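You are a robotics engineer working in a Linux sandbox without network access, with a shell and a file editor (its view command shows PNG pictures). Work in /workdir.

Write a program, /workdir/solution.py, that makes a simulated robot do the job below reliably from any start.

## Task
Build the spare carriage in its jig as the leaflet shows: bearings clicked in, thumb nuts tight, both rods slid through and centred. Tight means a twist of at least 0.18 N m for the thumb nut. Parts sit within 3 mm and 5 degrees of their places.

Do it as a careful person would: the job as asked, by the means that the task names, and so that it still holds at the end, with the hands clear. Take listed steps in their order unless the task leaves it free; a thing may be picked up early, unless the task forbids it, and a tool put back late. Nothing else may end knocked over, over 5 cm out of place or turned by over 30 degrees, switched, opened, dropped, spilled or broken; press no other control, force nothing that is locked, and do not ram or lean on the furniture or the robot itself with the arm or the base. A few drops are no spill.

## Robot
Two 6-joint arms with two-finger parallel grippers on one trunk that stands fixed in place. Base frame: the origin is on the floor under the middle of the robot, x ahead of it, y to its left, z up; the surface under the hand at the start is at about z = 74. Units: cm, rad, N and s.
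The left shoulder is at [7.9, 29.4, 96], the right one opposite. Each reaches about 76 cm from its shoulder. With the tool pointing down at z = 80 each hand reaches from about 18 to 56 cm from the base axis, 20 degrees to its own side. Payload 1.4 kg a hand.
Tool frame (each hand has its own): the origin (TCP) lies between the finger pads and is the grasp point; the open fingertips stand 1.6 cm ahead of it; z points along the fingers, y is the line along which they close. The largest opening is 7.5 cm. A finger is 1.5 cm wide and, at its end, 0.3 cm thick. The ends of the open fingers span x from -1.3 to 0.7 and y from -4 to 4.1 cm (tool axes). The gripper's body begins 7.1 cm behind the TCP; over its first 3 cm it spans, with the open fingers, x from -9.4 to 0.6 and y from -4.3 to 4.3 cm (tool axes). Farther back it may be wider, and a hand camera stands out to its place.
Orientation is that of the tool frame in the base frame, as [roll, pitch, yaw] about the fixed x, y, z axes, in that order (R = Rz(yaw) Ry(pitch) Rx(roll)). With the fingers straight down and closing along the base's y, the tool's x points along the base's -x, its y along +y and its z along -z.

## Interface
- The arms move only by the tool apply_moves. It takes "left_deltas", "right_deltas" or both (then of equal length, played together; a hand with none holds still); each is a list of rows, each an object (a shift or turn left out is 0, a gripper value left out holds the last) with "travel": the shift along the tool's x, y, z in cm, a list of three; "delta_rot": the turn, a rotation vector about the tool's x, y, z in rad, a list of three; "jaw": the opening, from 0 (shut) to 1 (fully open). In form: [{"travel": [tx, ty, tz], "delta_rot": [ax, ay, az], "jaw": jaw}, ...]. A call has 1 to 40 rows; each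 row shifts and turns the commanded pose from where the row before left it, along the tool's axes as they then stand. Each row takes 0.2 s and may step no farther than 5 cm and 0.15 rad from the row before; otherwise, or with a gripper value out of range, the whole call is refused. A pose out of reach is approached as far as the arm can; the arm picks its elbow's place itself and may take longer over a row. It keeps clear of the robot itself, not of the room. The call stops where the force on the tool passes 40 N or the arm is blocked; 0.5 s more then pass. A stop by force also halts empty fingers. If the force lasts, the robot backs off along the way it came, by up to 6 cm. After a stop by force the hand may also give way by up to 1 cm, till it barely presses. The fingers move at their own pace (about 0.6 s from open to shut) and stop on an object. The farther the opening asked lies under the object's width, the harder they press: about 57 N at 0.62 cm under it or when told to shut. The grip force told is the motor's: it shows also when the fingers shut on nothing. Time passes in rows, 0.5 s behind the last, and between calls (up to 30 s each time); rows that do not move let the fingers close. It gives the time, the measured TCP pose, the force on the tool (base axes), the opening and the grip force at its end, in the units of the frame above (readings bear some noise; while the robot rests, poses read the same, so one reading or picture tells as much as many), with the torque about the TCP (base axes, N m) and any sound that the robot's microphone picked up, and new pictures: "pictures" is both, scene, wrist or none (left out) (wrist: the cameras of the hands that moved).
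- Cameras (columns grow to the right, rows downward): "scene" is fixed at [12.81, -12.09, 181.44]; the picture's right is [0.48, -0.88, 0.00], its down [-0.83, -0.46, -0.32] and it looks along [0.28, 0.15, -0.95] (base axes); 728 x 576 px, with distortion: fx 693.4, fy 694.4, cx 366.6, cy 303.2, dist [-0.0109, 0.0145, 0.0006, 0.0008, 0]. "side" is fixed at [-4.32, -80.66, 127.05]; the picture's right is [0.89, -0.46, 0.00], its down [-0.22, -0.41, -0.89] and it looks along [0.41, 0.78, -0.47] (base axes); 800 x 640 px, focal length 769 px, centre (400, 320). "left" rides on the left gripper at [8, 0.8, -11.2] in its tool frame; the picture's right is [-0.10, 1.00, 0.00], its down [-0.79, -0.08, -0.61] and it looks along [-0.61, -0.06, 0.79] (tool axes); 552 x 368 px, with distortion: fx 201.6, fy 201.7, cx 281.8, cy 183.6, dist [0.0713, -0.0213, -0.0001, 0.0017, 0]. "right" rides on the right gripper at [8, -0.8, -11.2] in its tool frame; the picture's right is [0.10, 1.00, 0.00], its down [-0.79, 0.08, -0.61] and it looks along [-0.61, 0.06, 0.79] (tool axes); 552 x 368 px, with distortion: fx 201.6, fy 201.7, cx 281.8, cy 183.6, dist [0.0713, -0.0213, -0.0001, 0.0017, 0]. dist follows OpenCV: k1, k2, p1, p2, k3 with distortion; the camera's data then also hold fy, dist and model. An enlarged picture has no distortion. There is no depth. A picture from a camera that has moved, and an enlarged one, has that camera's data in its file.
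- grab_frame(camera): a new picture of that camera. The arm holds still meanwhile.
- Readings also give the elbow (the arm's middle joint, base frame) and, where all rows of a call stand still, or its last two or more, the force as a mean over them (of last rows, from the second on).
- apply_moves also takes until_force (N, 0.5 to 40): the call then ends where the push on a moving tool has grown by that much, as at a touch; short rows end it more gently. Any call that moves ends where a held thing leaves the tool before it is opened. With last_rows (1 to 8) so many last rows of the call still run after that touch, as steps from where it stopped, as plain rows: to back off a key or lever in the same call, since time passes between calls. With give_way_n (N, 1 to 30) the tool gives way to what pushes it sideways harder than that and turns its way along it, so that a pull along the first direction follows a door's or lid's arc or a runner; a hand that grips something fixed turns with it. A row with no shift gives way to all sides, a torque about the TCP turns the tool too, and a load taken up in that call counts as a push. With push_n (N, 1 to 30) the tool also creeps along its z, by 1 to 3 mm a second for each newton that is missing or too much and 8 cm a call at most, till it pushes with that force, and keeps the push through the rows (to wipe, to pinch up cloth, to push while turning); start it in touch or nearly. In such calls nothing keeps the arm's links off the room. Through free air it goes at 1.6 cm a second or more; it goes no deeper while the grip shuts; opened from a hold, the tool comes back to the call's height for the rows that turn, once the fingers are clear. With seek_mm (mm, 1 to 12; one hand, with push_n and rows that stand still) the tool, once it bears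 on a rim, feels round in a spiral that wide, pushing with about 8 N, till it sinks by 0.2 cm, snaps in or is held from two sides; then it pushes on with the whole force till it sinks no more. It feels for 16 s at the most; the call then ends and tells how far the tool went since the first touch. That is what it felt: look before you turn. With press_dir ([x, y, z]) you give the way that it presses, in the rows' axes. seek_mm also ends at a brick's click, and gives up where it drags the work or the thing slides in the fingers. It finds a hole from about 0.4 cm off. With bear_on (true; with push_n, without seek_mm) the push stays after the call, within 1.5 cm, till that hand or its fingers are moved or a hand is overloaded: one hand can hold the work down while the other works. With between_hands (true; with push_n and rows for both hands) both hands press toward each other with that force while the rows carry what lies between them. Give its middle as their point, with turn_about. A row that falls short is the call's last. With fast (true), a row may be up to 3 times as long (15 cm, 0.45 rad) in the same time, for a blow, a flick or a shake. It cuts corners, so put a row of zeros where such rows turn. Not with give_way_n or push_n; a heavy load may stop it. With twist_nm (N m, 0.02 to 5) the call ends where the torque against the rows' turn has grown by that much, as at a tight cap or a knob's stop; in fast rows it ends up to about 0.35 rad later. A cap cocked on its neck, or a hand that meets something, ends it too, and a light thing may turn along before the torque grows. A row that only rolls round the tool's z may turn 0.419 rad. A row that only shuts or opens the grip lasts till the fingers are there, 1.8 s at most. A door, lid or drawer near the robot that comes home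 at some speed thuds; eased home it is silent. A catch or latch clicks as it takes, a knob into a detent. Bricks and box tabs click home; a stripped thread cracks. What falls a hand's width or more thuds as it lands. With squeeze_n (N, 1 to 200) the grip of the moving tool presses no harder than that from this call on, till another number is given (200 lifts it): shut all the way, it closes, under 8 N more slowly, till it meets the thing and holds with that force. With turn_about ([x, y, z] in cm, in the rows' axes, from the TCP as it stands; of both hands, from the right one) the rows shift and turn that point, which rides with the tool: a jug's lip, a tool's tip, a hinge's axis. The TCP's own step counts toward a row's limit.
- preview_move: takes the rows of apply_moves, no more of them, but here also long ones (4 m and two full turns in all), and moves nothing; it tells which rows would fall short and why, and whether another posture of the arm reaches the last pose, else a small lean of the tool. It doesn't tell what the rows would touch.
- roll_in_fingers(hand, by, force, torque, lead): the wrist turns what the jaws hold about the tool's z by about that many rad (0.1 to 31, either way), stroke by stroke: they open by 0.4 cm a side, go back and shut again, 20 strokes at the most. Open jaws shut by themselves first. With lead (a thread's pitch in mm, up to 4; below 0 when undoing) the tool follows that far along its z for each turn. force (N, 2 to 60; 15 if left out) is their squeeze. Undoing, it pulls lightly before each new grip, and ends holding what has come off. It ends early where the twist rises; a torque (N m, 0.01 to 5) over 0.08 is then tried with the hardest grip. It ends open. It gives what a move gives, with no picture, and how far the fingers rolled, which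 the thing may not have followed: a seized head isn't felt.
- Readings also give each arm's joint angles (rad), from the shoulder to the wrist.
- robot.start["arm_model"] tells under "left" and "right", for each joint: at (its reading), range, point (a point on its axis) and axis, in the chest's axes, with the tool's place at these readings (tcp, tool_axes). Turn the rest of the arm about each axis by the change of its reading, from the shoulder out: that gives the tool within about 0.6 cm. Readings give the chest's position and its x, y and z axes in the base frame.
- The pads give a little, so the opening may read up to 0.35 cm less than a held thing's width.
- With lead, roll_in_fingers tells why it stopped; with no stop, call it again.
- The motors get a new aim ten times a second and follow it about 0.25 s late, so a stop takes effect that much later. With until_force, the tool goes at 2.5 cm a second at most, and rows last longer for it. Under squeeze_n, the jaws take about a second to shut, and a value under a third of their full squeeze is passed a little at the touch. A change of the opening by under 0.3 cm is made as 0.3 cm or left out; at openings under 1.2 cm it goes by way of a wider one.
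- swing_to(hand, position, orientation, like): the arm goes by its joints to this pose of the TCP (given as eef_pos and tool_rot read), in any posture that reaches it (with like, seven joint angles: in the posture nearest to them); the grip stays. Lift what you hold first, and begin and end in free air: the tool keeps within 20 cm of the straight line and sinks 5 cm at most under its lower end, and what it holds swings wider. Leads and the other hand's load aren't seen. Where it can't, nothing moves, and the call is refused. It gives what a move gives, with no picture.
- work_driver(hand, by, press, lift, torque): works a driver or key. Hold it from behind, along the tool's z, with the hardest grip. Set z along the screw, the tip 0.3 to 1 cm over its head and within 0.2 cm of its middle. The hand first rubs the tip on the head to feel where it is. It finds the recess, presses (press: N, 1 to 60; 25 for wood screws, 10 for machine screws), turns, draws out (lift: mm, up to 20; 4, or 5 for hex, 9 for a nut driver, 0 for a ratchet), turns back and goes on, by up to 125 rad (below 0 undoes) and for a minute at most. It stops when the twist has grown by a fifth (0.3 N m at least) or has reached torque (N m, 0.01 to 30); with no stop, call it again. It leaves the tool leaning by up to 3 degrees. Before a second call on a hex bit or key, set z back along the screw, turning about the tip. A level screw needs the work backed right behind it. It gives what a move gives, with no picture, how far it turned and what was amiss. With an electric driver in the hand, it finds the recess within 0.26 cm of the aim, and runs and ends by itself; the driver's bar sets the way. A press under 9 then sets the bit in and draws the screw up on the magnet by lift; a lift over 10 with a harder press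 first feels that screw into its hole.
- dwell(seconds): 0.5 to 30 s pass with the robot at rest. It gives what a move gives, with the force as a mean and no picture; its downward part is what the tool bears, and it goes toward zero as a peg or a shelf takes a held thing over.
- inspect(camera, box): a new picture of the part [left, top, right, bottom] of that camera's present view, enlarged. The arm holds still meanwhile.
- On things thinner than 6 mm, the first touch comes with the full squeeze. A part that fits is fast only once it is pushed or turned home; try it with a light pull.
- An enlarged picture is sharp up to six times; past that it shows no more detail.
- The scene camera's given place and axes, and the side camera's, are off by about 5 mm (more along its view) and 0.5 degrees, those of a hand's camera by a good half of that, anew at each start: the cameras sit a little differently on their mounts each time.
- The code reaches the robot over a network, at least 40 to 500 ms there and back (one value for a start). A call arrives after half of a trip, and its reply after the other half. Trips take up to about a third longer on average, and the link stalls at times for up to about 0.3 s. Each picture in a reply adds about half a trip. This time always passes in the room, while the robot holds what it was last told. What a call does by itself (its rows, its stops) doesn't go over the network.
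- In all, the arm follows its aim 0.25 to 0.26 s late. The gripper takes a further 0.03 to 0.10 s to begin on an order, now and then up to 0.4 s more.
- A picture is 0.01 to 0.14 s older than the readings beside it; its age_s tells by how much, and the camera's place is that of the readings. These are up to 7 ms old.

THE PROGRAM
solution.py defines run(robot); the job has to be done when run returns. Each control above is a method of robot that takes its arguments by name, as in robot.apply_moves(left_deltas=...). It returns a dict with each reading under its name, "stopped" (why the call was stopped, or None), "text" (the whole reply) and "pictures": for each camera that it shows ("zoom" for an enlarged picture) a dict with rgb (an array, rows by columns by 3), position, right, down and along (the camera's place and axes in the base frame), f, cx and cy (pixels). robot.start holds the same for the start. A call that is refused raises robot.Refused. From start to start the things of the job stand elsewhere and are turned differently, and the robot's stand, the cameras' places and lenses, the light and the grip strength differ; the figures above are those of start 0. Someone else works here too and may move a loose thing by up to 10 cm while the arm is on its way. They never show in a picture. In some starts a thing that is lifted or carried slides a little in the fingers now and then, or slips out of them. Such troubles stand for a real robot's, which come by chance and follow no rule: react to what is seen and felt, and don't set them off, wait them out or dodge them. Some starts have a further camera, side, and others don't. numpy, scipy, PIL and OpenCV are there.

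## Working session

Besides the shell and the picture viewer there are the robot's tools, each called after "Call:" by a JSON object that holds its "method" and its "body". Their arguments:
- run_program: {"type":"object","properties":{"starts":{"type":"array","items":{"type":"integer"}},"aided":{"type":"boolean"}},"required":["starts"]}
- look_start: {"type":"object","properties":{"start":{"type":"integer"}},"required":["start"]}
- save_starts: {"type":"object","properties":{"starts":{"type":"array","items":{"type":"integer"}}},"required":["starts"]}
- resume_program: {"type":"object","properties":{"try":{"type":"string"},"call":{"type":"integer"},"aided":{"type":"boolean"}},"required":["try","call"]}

Start 0 reads:
time: 0.0
left_eef_pos: [33.74, 20.7, 96.97]
left_tool_rot: [-3.133, 0.011, 3.136]
left_ft_force: [-1.2, 0.8, 0.2]
left_moment: [-0.01, -0.03, 0.03]
left_grip_width: 7.49
left_grasp_force: 0.0
left_joint angles: [0.279, 0.227, 0.0, 1.611, 1.292, 1.564, 0.274]
left_elbow: [13.59, 27.79, 121.66]
right_eef_pos: [30.75, -13.7, 99.26]
right_tool_rot: [-3.135, 0.018, -3.128]
right_ft_force: [1.2, 0.4, -0.8]
right_moment: [-0.01, -0.02, -0.01]
right_grip_width: 7.49
right_grasp_force: 0.2
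right_joint angles: [0.52, 0.229, 0.0, 1.518, 1.384, 1.587, 0.504]
right_elbow: [12.9, -25.99, 121.69]
chest position: [0.0, -0.01, 95.99]
chest axes: [[1.0, 0.0, 0.0], [0.0, 1.0, 0.0], [0.0, 0.0, 1.0]]
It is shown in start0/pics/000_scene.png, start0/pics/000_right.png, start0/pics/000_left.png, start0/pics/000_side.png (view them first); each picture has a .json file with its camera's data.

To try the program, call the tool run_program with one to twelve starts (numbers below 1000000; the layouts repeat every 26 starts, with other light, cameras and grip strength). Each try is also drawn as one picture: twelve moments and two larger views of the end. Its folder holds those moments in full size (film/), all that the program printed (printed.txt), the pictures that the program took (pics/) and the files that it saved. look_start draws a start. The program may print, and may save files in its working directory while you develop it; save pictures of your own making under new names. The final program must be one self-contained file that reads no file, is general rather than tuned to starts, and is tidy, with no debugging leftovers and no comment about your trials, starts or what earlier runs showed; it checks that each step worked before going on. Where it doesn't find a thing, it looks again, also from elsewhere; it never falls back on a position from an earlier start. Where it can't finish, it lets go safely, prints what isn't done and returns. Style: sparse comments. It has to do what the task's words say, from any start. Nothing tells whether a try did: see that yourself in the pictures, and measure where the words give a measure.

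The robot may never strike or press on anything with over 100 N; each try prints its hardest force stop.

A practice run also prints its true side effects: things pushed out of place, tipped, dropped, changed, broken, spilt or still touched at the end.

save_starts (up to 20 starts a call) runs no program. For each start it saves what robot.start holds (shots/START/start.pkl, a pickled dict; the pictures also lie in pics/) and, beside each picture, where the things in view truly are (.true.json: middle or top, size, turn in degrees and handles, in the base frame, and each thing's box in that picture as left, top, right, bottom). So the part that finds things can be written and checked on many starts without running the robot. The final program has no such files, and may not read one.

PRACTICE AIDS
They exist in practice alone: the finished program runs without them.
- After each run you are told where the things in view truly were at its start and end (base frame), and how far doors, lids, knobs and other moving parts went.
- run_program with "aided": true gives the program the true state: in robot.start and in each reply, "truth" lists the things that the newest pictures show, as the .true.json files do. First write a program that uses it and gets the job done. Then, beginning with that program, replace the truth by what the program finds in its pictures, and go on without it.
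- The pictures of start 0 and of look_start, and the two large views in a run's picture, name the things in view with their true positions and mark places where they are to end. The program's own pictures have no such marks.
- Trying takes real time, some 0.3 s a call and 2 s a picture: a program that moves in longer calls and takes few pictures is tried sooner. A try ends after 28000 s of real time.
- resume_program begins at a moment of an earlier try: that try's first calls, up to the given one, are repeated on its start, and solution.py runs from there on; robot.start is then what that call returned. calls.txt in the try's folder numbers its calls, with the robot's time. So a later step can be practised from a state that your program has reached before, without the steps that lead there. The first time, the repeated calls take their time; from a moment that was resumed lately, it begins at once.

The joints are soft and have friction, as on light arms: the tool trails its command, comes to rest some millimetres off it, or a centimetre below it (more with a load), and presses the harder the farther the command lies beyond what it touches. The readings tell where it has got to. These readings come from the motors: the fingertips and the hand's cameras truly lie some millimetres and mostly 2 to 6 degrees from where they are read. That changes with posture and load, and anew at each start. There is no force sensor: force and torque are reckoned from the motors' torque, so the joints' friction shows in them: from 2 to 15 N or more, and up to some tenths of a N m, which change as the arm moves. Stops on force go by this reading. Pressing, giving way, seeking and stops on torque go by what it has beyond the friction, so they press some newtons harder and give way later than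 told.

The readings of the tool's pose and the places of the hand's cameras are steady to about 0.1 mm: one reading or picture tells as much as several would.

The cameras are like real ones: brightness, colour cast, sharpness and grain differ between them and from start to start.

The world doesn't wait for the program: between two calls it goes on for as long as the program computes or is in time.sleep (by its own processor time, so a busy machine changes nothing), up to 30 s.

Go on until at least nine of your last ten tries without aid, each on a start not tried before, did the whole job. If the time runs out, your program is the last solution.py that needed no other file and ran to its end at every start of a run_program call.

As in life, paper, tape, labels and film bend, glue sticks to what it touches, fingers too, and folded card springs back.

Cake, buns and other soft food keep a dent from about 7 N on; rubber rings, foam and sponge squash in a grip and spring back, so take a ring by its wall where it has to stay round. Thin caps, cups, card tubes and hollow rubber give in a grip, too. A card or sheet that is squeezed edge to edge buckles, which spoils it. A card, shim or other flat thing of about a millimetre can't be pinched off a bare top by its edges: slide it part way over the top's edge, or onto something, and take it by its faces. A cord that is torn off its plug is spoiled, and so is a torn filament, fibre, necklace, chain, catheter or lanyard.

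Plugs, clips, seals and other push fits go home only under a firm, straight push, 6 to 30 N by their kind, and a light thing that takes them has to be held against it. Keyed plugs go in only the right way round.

```bash
cd /workdir; ls -laR . | head -60; cat start0/pics/*.json; nproc; free -g; python3 -V
```

```text
.:
total 16
drwxr-xr-x  4 agent agent 4096 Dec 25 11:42 .
drwxr-xr-x 22 root  root  4096 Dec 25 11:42 ..
drwxr-xr-x  2 agent agent 4096 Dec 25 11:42 pics
drwxr-xr-x  3 agent agent 4096 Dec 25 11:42 start0

./pics:
total 8
drwxr-xr-x 2 agent agent 4096 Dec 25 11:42 .
drwxr-xr-x 4 agent agent 4096 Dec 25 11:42 ..

./start0:
total 12
drwxr-xr-x 3 agent agent 4096 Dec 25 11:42 .
drwxr-xr-x 4 agent agent 4096 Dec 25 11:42 ..
drwxr-xr-x 2 agent agent 4096 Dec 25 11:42 pics

./start0/pics:
total 1888
drwxr-xr-x 2 agent agent   4096 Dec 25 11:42 .
drwxr-xr-x 3 agent agent   4096 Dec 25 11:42 ..
-rw-r--r-- 1 agent agent    274 Jan  1  1970 000_left.json
-rw-r--r-- 1 agent agent 269890 Jan  1  1970 000_left.png
-rw-r--r-- 1 agent agent    277 Jan  1  1970 000_right.json
-rw-r--r-- 1 agent agent 254707 Jan  1  1970 000_right.png
-rw-r--r-- 1 agent agent    274 Jan  1  1970 000_scene.json
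-rw-r--r-- 1 agent agent 683429 Jan  1  1970 000_scene.png
-rw-r--r-- 1 agent agent    196 Jan  1  1970 000_side.json
-rw-r--r-- 1 agent agent 694602 Jan  1  1970 000_side.png
{"position": [25.64, 21.6, 108.0], "right": [0.103, 0.9946, -0.0083], "down": [0.7807, -0.0756, 0.6203], "along": [0.6165, -0.0704, -0.7843], "f": 201.6, "cx": 281.8, "cy": 183.6, "fy": 201.7, "dist": [0.0713, -0.0213, -0.0001, 0.0017, 0], "model": "radial", "age_s": 0.019}{"position": [22.59, -14.51, 110.24], "right": [-0.1121, 0.9937, -0.0093], "down": [0.7755, 0.0933, 0.6243], "along": [0.6213, 0.0627, -0.7811], "f": 201.6, "cx": 281.8, "cy": 183.6, "fy": 201.7, "dist": [0.0713, -0.0213, -0.0001, 0.0017, 0], "model": "radial", "age_s": 0.046}{"position": [12.81, -12.09, 181.44], "right": [0.4831, -0.8756, 0.0], "down": [-0.8305, -0.4582, -0.3168], "along": [0.2774, 0.153, -0.9485], "f": 693.4, "cx": 366.6, "cy": 303.2, "fy": 694.4, "dist": [-0.0109, 0.0145, 0.0006, 0.0008, 0], "model": "radial", "age_s": 0.037}{"position": [-4.32, -80.66, 127.05], "right": [0.8857, -0.4643, 0.0], "down": [-0.2161, -0.4122, -0.8851], "along": [0.411, 0.7839, -0.4654], "f": 769.3, "cx": 400.0, "cy": 320.0, "age_s": 0.031}2
               total        used        free      shared  buff/cache   available
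Mem:               3           0           3           0           0           3
Swap:              0           0           0
Python 3.13.15
```

View /workdir/start0/pics/000_scene.png

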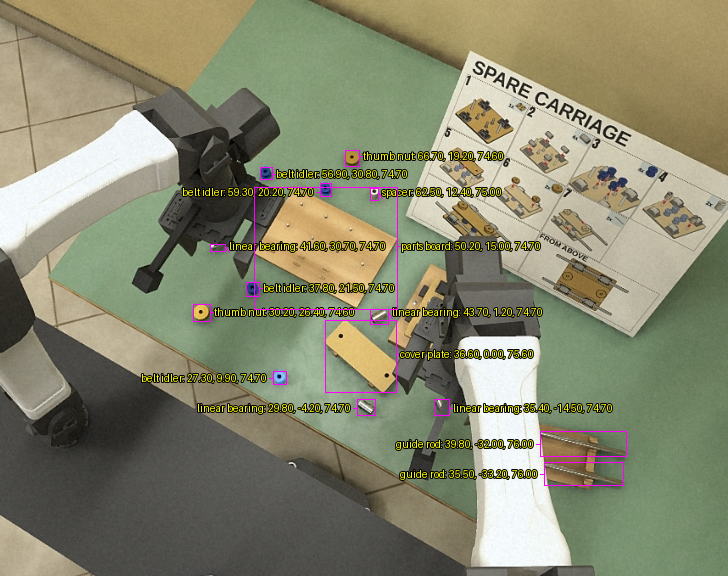

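View /workdir/start0/pics/000_right.png

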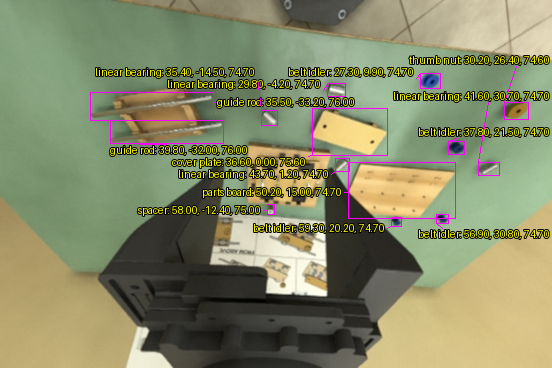

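View /workdir/start0/pics/000_left.png

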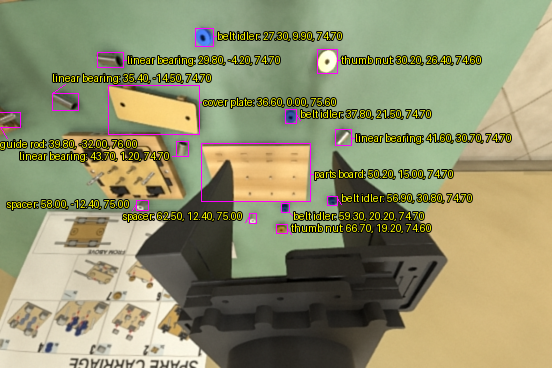

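View /workdir/start0/pics/000_side.png

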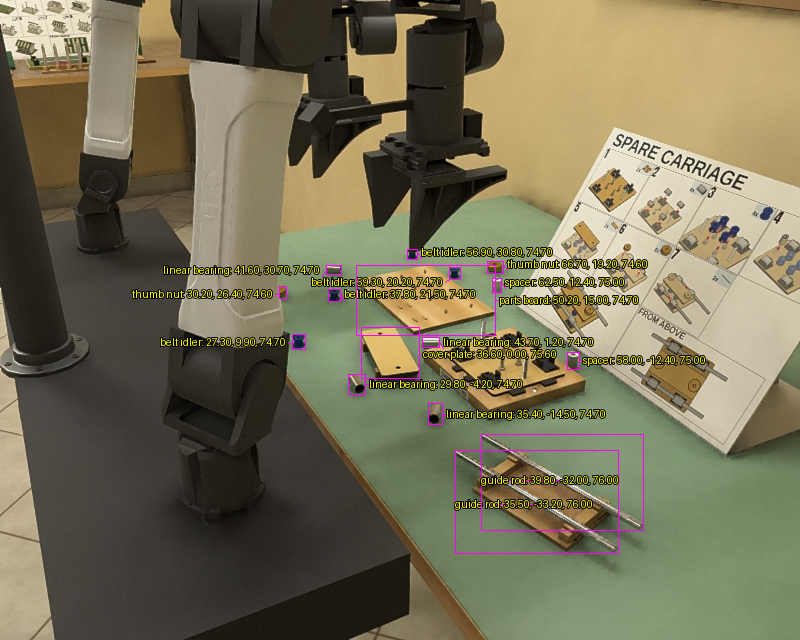

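Call:
{"method": "save_starts", "body": {"starts": [0,1,2,3,4,5,6,7,8,9,10,11,12]}}

```text
shots/0: start.pkl, pics/000_scene.true.json, pics/000_right.true.json, pics/000_left.true.json, pics/000_side.true.json
shots/1: start.pkl, pics/000_scene.true.json, pics/000_right.true.json, pics/000_left.true.json, pics/000_side.true.json
shots/2: start.pkl, pics/000_scene.true.json, pics/000_right.true.json, pics/000_left.true.json, pics/000_side.true.json
shots/3: start.pkl, pics/000_scene.true.json, pics/000_right.true.json, pics/000_left.true.json, pics/000_side.true.json
shots/4: start.pkl, pics/000_scene.true.json, pics/000_right.true.json, pics/000_left.true.json, pics/000_side.true.json
shots/5: start.pkl, pics/000_scene.true.json, pics/000_right.true.json, pics/000_left.true.json, pics/000_side.true.json
shots/6: start.pkl, pics/000_scene.true.json, pics/000_right.true.json, pics/000_left.true.json, pics/000_side.true.json
shots/7: start.pkl, pics/000_scene.true.json, pics/000_right.true.json, pics/000_left.true.json, pics/000_side.true.json
shots/8: start.pkl, pics/000_scene.true.json, pics/000_right.true.json, pics/000_left.true.json, pics/000_side.true.json
shots/9: start.pkl, pics/000_scene.true.json, pics/000_right.true.json, pics/000_left.true.json, pics/000_side.true.json
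shots/10: start.pkl, pics/000_scene.true.json, pics/000_right.true.json, pics/000_left.true.json, pics/000_side.true.json
shots/11: start.pkl, pics/000_scene.true.json, pics/000_right.true.json, pics/000_left.true.json, pics/000_side.true.json
shots/12: start.pkl, pics/000_scene.true.json, pics/000_right.true.json, pics/000_left.true.json, pics/000_side.true.json
```

Call:
{"method": "save_starts", "body": {"starts": [13,14,15,16,17,18,19,20,21,22,23,24,25]}}

```text
shots/13: start.pkl, pics/000_scene.true.json, pics/000_right.true.json, pics/000_left.true.json, pics/000_side.true.json
shots/14: start.pkl, pics/000_scene.true.json, pics/000_right.true.json, pics/000_left.true.json, pics/000_side.true.json
shots/15: start.pkl, pics/000_scene.true.json, pics/000_right.true.json, pics/000_left.true.json, pics/000_side.true.json
shots/16: start.pkl, pics/000_scene.true.json, pics/000_right.true.json, pics/000_left.true.json, pics/000_side.true.json
shots/17: start.pkl, pics/000_scene.true.json, pics/000_right.true.json, pics/000_left.true.json, pics/000_side.true.json
shots/18: start.pkl, pics/000_scene.true.json, pics/000_right.true.json, pics/000_left.true.json, pics/000_side.true.json
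shots/19: start.pkl, pics/000_scene.true.json, pics/000_right.true.json, pics/000_left.true.json, pics/000_side.true.json
shots/20: start.pkl, pics/000_scene.true.json, pics/000_right.true.json, pics/000_left.true.json, pics/000_side.true.json
shots/21: start.pkl, pics/000_scene.true.json, pics/000_right.true.json, pics/000_left.true.json, pics/000_side.true.json
shots/22: start.pkl, pics/000_scene.true.json, pics/000_right.true.json, pics/000_left.true.json, pics/000_side.true.json
shots/23: start.pkl, pics/000_scene.true.json, pics/000_right.true.json, pics/000_left.true.json, pics/000_side.true.json
shots/24: start.pkl, pics/000_scene.true.json, pics/000_right.true.json, pics/000_left.true.json, pics/000_side.true.json
shots/25: start.pkl, pics/000_scene.true.json, pics/000_right.true.json, pics/000_left.true.json, pics/000_side.true.json
```

```bash
cd /workdir; ls -R shots/0; cat shots/0/pics/000_side.true.json; echo; python3 -c "
import pickle, numpy as np
s=pickle.load(open('shots/0/start.pkl','rb'))
def show(d,ind=0):
    for k,v in d.items():
        if isinstance(v,dict):
            print(' '*ind+k+':'); show(v,ind+2)
        elif isinstance(v,np.ndarray) and v.size>20: print(' '*ind+k, v.shape, v.dtype)
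        else: print(' '*ind+k, repr(v))
show(s)
"; pip list 2>/dev/null
```

```text
shots/0:
pics
start.pkl

shots/0/pics:
000_left.json
000_left.png
000_left.true.json
000_right.json
000_right.png
000_right.true.json
000_scene.json
000_scene.png
000_scene.true.json
000_side.json
000_side.png
000_side.true.json
{"time_s": 0.0, "things": [{"name": "belt idler", "centre": [59.3, 20.2, 74.7], "size": [1.8, 1.8, 1.4], "yaw": -139.0, "tilt": 0, "foot_top_z": [74.0, 75.4], "box": [449, 267, 460, 279]}, {"name": "belt idler", "centre": [37.8, 21.5, 74.7], "size": [1.8, 1.8, 1.4], "yaw": -111.0, "tilt": 0, "foot_top_z": [74.0, 75.4], "box": [328, 289, 340, 301]}, {"name": "belt idler", "centre": [56.9, 30.8, 74.7], "size": [1.8, 1.8, 1.4], "yaw": -175.0, "tilt": 0, "foot_top_z": [74.0, 75.4], "box": [407, 249, 417, 259]}, {"name": "belt idler", "centre": [27.3, 9.9, 74.7], "size": [1.8, 1.8, 1.4], "yaw": -167.0, "tilt": 0, "foot_top_z": [74.0, 75.4], "box": [292, 334, 305, 349]}, {"name": "spacer", "centre": [62.5, 12.4, 75.0], "size": [1.4, 1.4, 2.0], "yaw": 130.0, "tilt": 0, "foot_top_z": [74.0, 76.0], "box": [492, 278, 501, 292]}, {"name": "spacer", "centre": [58.0, -12.4, 75.0], "size": [1.4, 1.4, 2.0], "yaw": -106.0, "tilt": 0, "foot_top_z": [74.0, 76.0], "box": [567, 352, 579, 369]}, {"name": "guide rod", "centre": [35.5, -33.2, 76.0], "size": [20.0, 0.8, 0.8], "yaw": -74.0, "tilt": 0, "foot_top_z": [75.6, 76.4], "box": [455, 450, 618, 553]}, {"name": "guide rod", "centre": [39.8, -32.0, 76.0], "size": [20.0, 0.8, 0.8], "yaw": -74.0, "tilt": 0, "foot_top_z": [75.6, 76.4], "box": [481, 434, 643, 530]}, {"name": "cover plate", "centre": [36.6, 0.0, 75.6], "size": [12.4, 5.0, 0.5], "yaw": -102.0, "tilt": 0, "foot_top_z": [75.4, 75.9], "box": [361, 327, 419, 378]}, {"name": "linear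 bearing", "centre": [41.6, 30.7, 74.7], "size": [2.4, 1.5, 1.5], "yaw": 147.0, "tilt": 0, "foot_top_z": [74.0, 75.5], "box": [326, 265, 341, 274]}, {"name": "linear bearing", "centre": [29.8, -4.2, 74.7], "size": [2.4, 1.5, 1.5], "yaw": -97.0, "tilt": 0, "foot_top_z": [74.0, 75.5], "box": [348, 374, 365, 394]}, {"name": "linear bearing", "centre": [35.4, -14.5, 74.7], "size": [2.4, 1.5, 1.5], "yaw": 53.0, "tilt": 0, "foot_top_z": [74.0, 75.5], "box": [428, 403, 442, 424]}, {"name": "linear bearing", "centre": [43.7, 1.2, 74.7], "size": [2.4, 1.5, 1.5], "yaw": 151.0, "tilt": 0, "foot_top_z": [74.0, 75.5], "box": [422, 337, 439, 347]}, {"name": "thumb nut", "centre": [30.2, 26.4, 74.6], "size": [2.6, 2.6, 1.3], "yaw": 30.0, "tilt": 0, "foot_top_z": [74.0, 75.3], "box": [279, 286, 286, 298]}, {"name": "thumb nut", "centre": [66.7, 19.2, 74.6], "size": [2.6, 2.6, 1.3], "yaw": -27.0, "tilt": 0, "foot_top_z": [74.0, 75.3], "box": [487, 261, 503, 273]}, {"name": "parts board", "centre": [50.2, 15.0, 74.7], "size": [20.0, 14.0, 1.4], "yaw": -90.0, "tilt": 0, "foot_top_z": [74.0, 75.4], "box": [356, 265, 495, 335]}]}
stopped None
text 'time: 0.0\nleft_eef_pos: [33.74, 20.7, 96.97]\nleft_tool_rot: [-3.133, 0.011, 3.136]\nleft_ft_force: [-1.2, 0.8, 0.2]\nleft_moment: [-0.01, -0.03, 0.03]\nleft_grip_width: 7.49\nleft_grasp_force: 0.0\nleft_joint angles: [0.279, 0.227, 0.0, 1.611, 1.292, 1.564, 0.274]\nleft_elbow: [13.59, 27.79, 121.66]\nright_eef_pos: [30.75, -13.7, 99.26]\nright_tool_rot: [-3.135, 0.018, -3.128]\nright_ft_force: [1.2, 0.4, -0.8]\nright_moment: [-0.01, -0.02, -0.01]\nright_grip_width: 7.49\nright_grasp_force: 0.2\nright_joint angles: [0.52, 0.229, 0.0, 1.518, 1.384, 1.587, 0.504]\nright_elbow: [12.9, -25.99, 121.69]\nchest position: [0.0, -0.01, 95.99]\nchest axes: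 [[1.0, 0.0, 0.0], [0.0, 1.0, 0.0], [0.0, 0.0, 1.0]]'
time 0.0
left_eef_pos [33.74, 20.7, 96.97]
left_tool_rot [-3.133, 0.011, 3.136]
left_ft_force [-1.2, 0.8, 0.2]
left_moment [-0.01, -0.03, 0.03]
left_grip_width 7.49
left_grasp_force 0.0
left_joint angles [0.279, 0.227, 0.0, 1.611, 1.292, 1.564, 0.274]
left_elbow [13.59, 27.79, 121.66]
right_eef_pos [30.75, -13.7, 99.26]
right_tool_rot [-3.135, 0.018, -3.128]
right_ft_force [1.2, 0.4, -0.8]
right_moment [-0.01, -0.02, -0.01]
right_grip_width 7.49
right_grasp_force 0.2
right_joint angles [0.52, 0.229, 0.0, 1.518, 1.384, 1.587, 0.504]
right_elbow [12.9, -25.99, 121.69]
chest position [0.0, -0.01, 95.99]
chest axes [[1.0, 0.0, 0.0], [0.0, 1.0, 0.0], [0.0, 0.0, 1.0]]
pictures:
  scene:
    position array([ 12.81, -12.09, 181.44])
    right array([ 0.4831, -0.8756,  0.    ])
    down array([-0.8305, -0.4582, -0.3168])
    along array([ 0.2774,  0.153 , -0.9485])
    f 693.4
    cx 366.6
    cy 303.2
    fy 694.4
    dist array([-0.0109,  0.0145,  0.0006,  0.0008,  0.    ])
    model 'radial'
    age_s 0.037
    rgb (576, 728, 3) uint8
  right:
    position array([ 22.59, -14.51, 110.24])
    right array([-0.1121,  0.9937, -0.0093])
    down array([0.7755, 0.0933, 0.6243])
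    along array([ 0.6213,  0.0627, -0.7811])
    f 201.6
    cx 281.8
    cy 183.6
    fy 201.7
    dist array([ 0.0713, -0.0213, -0.0001,  0.0017,  0.    ])
    model 'radial'
    age_s 0.046
    rgb (368, 552, 3) uint8
  left:
    position array([ 25.64,  21.6 , 108.  ])
    right array([ 0.103 ,  0.9946, -0.0083])
    down array([ 0.7807, -0.0756,  0.6203])
    along array([ 0.6165, -0.0704, -0.7843])
    f 201.6
    cx 281.8
    cy 183.6
    fy 201.7
    dist array([ 0.0713, -0.0213, -0.0001,  0.0017,  0.    ])
    model 'radial'
    age_s 0.019
    rgb (368, 552, 3) uint8
  side:
    position array([ -4.32, -80.66, 127.05])
    right array([ 0.8857, -0.4643,  0.    ])
    down array([-0.2161, -0.4122, -0.8851])
    along array([ 0.411 ,  0.7839, -0.4654])
    f 769.3
    cx 400.0
    cy 320.0
    age_s 0.031
    rgb (640, 800, 3) uint8
arm_model:
  left:
    at [0.27873, 0.22742, 0.0, 1.61007, 1.29102, 1.56469, 0.27314]
    range [[-2.58309, 3.01942], [-1.53589, 2.05949], [0.0, 0.0], [0.03491, 3.05433], [-1.53589, 1.53589], [0.03491, 3.10669], [-2.05949, 2.05949]]
    point [[6.0, 30.0, -4.09], [7.92, 29.45, 0.0], [7.92, 29.45, 0.0], [13.64, 27.81, 25.72], [37.89, 20.87, 25.05], [41.78, 19.76, 17.7], [38.02, 20.81, 14.12]]
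    axis [[0.0, 0.0, -1.0], [0.2752, 0.9614, 0.0], [0.0, 0.0, 0.0], [0.2752, 0.9614, 0.0], [0.2752, 0.9614, 0.0], [0.9613, -0.2752, 0.013], [-0.0108, 0.0095, 0.9999]]
    slides [False, False, False, False, False, False, False]
    tcp [33.76, 20.71, 0.97]
    tool_axes [[-0.9999, 0.0056, -0.0109], [0.0057, 0.9999, -0.0094], [0.0108, -0.0095, -0.9999]]
  right:
    at [0.51924, 0.22794, 0.0, 1.51774, 1.38422, 1.58598, 0.50475]
    range [[-2.58309, 3.01942], [-1.53589, 2.05949], [0.0, 0.0], [0.03491, 3.05433], [-1.53589, 1.53589], [0.03491, 3.10669], [-2.05949, 2.05949]]
    point [[6.0, -30.0, -4.09], [7.74, -29.01, 0.0], [7.74, -29.01, 0.0], [12.91, -26.05, 25.72], [34.77, -13.56, 27.36], [38.27, -11.55, 20.01], [34.91, -13.54, 16.44]]
    axis [[0.0, 0.0, 1.0], [-0.4962, 0.8682, 0.0], [0.0, 0.0, 0.0], [-0.4962, 0.8682, 0.0], [-0.4962, 0.8682, 0.0], [-0.8681, -0.4962, -0.0118], [0.0178, -0.0074, -0.9998]]
    slides [False, False, False, False, False, False, False]
    tcp [30.74, -13.7, 3.26]
    tool_axes [[-0.9997, -0.0144, -0.0177], [-0.0143, 0.9999, -0.0076], [0.0178, -0.0074, -0.9998]]
```

```bash
cd /workdir; python3 -c "
import pickle, numpy as np, json,glob
from PIL import Image
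ims=[]
for i in range(26):
    s=pickle.load(open(f'shots/{i}/start.pkl','rb'))
    p=s['pictures']
    print(i,list(p), p['scene']['position'], p['scene']['along'],p['scene']['f'],p['scene']['rgb'].shape, p['left']['f'], p['left']['rgb'].shape, s['left_eef_pos'], s['right_eef_pos'], s['chest position'], s['arm_model']['left']['point'][0], s['arm_model']['right']['point'][0])
    ims.append(Image.fromarray(p['scene']['rgb']).resize((728,576)))
for k in range(0,26,6):
    W=Image.new('RGB',(728*3,576*2))
    for j,im in enumerate(ims[k:k+6]): W.paste(im,((j%3)*728,(j//3)*576))
    W.save(f'/tmp/m{k}.png')
"; python3 -c "import cv2,scipy,numpy;print(cv2.__version__,scipy.__version__,numpy.__version__)"; python3 -c "import matplotlib"; python3 -c "import sklearn"; python3 -c "import torch"; which gcc g++ cc
```

```text
0 ['scene', 'right', 'left', 'side'] [ 12.81 -12.09 181.44] [ 0.2774  0.153  -0.9485] 693.4 (576, 728, 3) 201.6 (368, 552, 3) [33.74, 20.7, 96.97] [30.75, -13.7, 99.26] [0.0, -0.01, 95.99] [6.0, 30.0, -4.09] [6.0, -30.0, -4.09]
1 ['scene', 'right', 'left', 'side'] [ 27.56  28.6  179.89] [ 0.2061 -0.3702 -0.9058] 654.3 (576, 728, 3) 201.6 (368, 552, 3) [28.65, 42.56, 96.67] [31.65, -23.94, 101.99] [-0.01, -0.0, 96.0] [6.0, 30.0, -4.09] [6.0, -30.0, -4.09]
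2 ['scene', 'right', 'left', 'side'] [ -4.91  32.35 162.69] [ 0.4878 -0.4235 -0.7633] 775.2 (576, 728, 3) 201.6 (368, 552, 3) [29.99, 38.96, 96.61] [33.35, -25.96, 100.06] [0.02, -0.0, 96.0] [6.0, 30.0, -4.09] [6.0, -30.0, -4.09]
3 ['scene', 'right', 'left', 'side'] [  7.89 -72.54 120.66] [ 0.4701  0.7814 -0.4104] 731.3 (576, 728, 3) 201.6 (368, 552, 3) [25.65, 46.78, 96.68] [31.09, -11.84, 97.02] [0.0, 0.01, 96.0] [6.0, 30.0, -4.09] [6.0, -30.0, -4.09]
4 ['scene', 'right', 'left', 'side'] [ 57.15   6.2  185.13] [-0.1579 -0.0188 -0.9873] 685.1 (576, 728, 3) 201.6 (368, 552, 3) [36.21, 22.35, 97.09] [26.68, -5.92, 97.0] [-0.02, 0.02, 95.99] [6.0, 30.0, -4.09] [6.0, -30.0, -4.09]
5 ['scene', 'right', 'left', 'side'] [ 27.12 -11.24 181.03] [ 0.2046  0.1149 -0.9721] 791.9 (576, 728, 3) 201.6 (368, 552, 3) [27.15, 44.43, 96.83] [34.8, -19.47, 97.0] [0.0, -0.02, 96.0] [6.0, 30.0, -4.09] [6.0, -30.0, -4.09]
6 ['scene', 'right', 'left', 'side'] [ 69.21  12.99 173.96] [-0.2041 -0.1322 -0.97  ] 709.5 (576, 728, 3) 201.6 (368, 552, 3) [32.77, 21.9, 97.05] [30.72, -12.71, 97.03] [-0.01, 0.0, 96.01] [6.0, 30.0, -4.09] [6.0, -30.0, -4.09]
7 ['scene', 'right', 'left', 'side'] [-11.27  76.73 114.41] [ 0.6011 -0.7441 -0.2915] 701.3 (576, 728, 3) 201.6 (368, 552, 3) [29.31, 15.84, 101.1] [25.65, -8.58, 99.82] [-0.0, 0.01, 95.98] [6.0, 30.0, -4.09] [6.0, -30.0, -4.09]
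8 ['scene', 'right', 'left', 'side'] [ 21.46  38.4  173.86] [ 0.1458 -0.3606 -0.9213] 716.3 (576, 728, 3) 201.6 (368, 552, 3) [34.31, 28.66, 97.01] [27.08, -2.85, 97.04] [0.0, 0.02, 96.01] [6.0, 30.0, -4.09] [6.0, -30.0, -4.09]
9 ['scene', 'right', 'left', 'side'] [ 35.66  39.53 177.53] [ 0.1607 -0.3207 -0.9335] 626.6 (576, 728, 3) 201.6 (368, 552, 3) [29.16, 27.24, 96.89] [27.11, -3.66, 97.02] [-0.0, 0.02, 96.02] [6.0, 30.0, -4.09] [6.0, -30.0, -4.09]
10 ['scene', 'right', 'left', 'side'] [ 29.43 -12.97 180.4 ] [ 0.2015  0.1864 -0.9616] 723.0 (576, 728, 3) 201.6 (368, 552, 3) [24.93, 48.05, 96.67] [30.29, -13.44, 97.1] [0.0, -0.0, 96.0] [6.0, 30.0, -4.09] [6.0, -30.0, -4.09]
11 ['scene', 'right', 'left', 'side'] [ 36.72  20.09 181.08] [ 0.1596 -0.2074 -0.9651] 721.9 (576, 728, 3) 201.6 (368, 552, 3) [27.33, 44.17, 96.64] [28.87, -16.52, 101.9] [-0.01, 0.01, 96.01] [6.0, 30.0, -4.09] [6.0, -30.0, -4.09]
12 ['scene', 'right', 'left', 'side'] [  4.94  -6.07 216.  ] [ 0.2844  0.1029 -0.9532] 791.9 (576, 728, 3) 201.6 (368, 552, 3) [26.83, 46.04, 96.71] [30.1, -14.37, 99.29] [0.01, -0.01, 96.0] [6.0, 30.0, -4.09] [6.0, -30.0, -4.09]
13 ['scene', 'right', 'left', 'side'] [  9.92  14.79 178.05] [ 0.3482 -0.1515 -0.9251] 778.2 (576, 728, 3) 201.6 (368, 552, 3) [26.19, 46.89, 100.53] [29.75, -15.04, 97.02] [-0.0, -0.0, 96.0] [6.0, 30.0, -4.09] [6.0, -30.0, -4.09]
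14 ['scene', 'right', 'left', 'side'] [ 50.22  72.36 151.8 ] [ 0.0149 -0.7284 -0.685 ] 648.6 (576, 728, 3) 201.6 (368, 552, 3) [27.39, 44.15, 96.75] [30.53, -13.35, 97.02] [-0.0, -0.0, 95.99] [6.0, 30.0, -4.09] [6.0, -30.0, -4.09]
15 ['scene', 'right', 'left', 'side'] [ 17.29  -2.31 184.13] [ 0.1966  0.0172 -0.9803] 681.5 (576, 728, 3) 201.6 (368, 552, 3) [26.61, 29.03, 99.91] [30.88, -36.78, 96.84] [0.0, -0.01, 95.99] [6.0, 30.0, -4.09] [6.0, -30.0, -4.09]
16 ['scene', 'right', 'left', 'side'] [ 13.9   78.56 146.91] [ 0.2561 -0.7212 -0.6436] 680.0 (576, 728, 3) 201.6 (368, 552, 3) [29.48, 15.71, 97.07] [31.5, -10.83, 97.11] [0.0, 0.01, 96.01] [6.0, 30.0, -4.09] [6.0, -30.0, -4.09]
17 ['scene', 'right', 'left', 'side'] [ 67.97  12.   171.7 ] [-0.3473 -0.0455 -0.9367] 666.9 (576, 728, 3) 201.6 (368, 552, 3) [28.52, 18.15, 102.91] [26.94, -6.37, 100.55] [0.01, -0.02, 96.0] [6.0, 30.0, -4.09] [6.0, -30.0, -4.09]
18 ['scene', 'right', 'left', 'side'] [ 25.74  24.38 181.47] [ 0.1947 -0.2845 -0.9387] 728.6 (576, 728, 3) 201.6 (368, 552, 3) [26.3, 45.37, 96.76] [29.7, -15.27, 96.96] [-0.01, -0.0, 96.01] [6.0, 30.0, -4.09] [6.0, -30.0, -4.09]
19 ['scene', 'right', 'left', 'side'] [ 63.92   9.57 178.63] [-0.253   0.0612 -0.9655] 707.5 (576, 728, 3) 201.6 (368, 552, 3) [32.4, 29.55, 96.98] [27.06, -4.49, 97.09] [-0.0, 0.0, 96.01] [6.0, 30.0, -4.09] [6.0, -30.0, -4.09]
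20 ['scene', 'right', 'left', 'side'] [ 21.5  -21.43 180.95] [ 0.274   0.0878 -0.9577] 791.9 (576, 728, 3) 201.6 (368, 552, 3) [29.0, 41.38, 96.88] [31.11, -24.3, 96.98] [0.0, -0.01, 96.0] [6.0, 30.0, -4.09] [6.0, -30.0, -4.09]
21 ['scene', 'right', 'left', 'side'] [ 52.2  -61.88 162.76] [-0.1281  0.5244 -0.8418] 787.4 (576, 728, 3) 201.6 (368, 552, 3) [31.93, 23.59, 101.98] [26.73, -3.82, 99.59] [0.02, 0.01, 95.99] [6.0, 30.0, -4.09] [6.0, -30.0, -4.09]
22 ['scene', 'right', 'left', 'side'] [ 60.03 104.8  168.06] [-0.1393 -0.729  -0.6702] 791.9 (576, 728, 3) 201.6 (368, 552, 3) [29.41, 26.67, 99.63] [26.85, -5.19, 97.0] [-0.01, -0.0, 96.0] [6.0, 30.0, -4.09] [6.0, -30.0, -4.09]
23 ['scene', 'right', 'left', 'side'] [ 83.39  46.45 156.18] [-0.3546 -0.4632 -0.8122] 601.4 (576, 728, 3) 201.6 (368, 552, 3) [31.87, 23.84, 96.9] [26.58, -6.77, 96.97] [-0.0, 0.0, 95.98] [6.0, 30.0, -4.09] [6.0, -30.0, -4.09]
24 ['scene', 'right', 'left', 'side'] [ 10.9   76.78 115.39] [ 0.416  -0.827  -0.3783] 791.9 (576, 728, 3) 201.6 (368, 552, 3) [34.68, 19.45, 96.9] [25.98, -8.84, 102.1] [0.01, -0.01, 95.99] [6.0, 30.0, -4.09] [6.0, -30.0, -4.09]
25 ['scene', 'right', 'left', 'side'] [ -6.32  71.55 123.88] [ 0.6205 -0.666  -0.414 ] 612.6 (576, 728, 3) 201.6 (368, 552, 3) [32.7, 22.41, 97.01] [28.5, -42.53, 96.66] [0.01, -0.0, 95.99] [6.0, 30.0, -4.09] [6.0, -30.0, -4.09]
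4.12.0 1.16.1 2.3.5Traceback (most recent call last):
  File "<string>", line 1, in <module>
    import matplotlib
ModuleNotFoundError: No module named 'matplotlib'
Traceback (most recent call last):
  File "<string>", line 1, in <module>
    import sklearn
ModuleNotFoundError: No module named 'sklearn'
Traceback (most recent call last):
  File "<string>", line 1, in <module>
    import torch
ModuleNotFoundError: No module named 'torch'
which: no gcc in (/usr/local/sbin:/usr/local/bin:/usr/sbin:/usr/bin:/sbin:/bin)
which: no g++ in (/usr/local/sbin:/usr/local/bin:/usr/sbin:/usr/bin:/sbin:/bin)
which: no cc in (/usr/local/sbin:/usr/local/bin:/usr/sbin:/usr/bin:/sbin:/bin)
```

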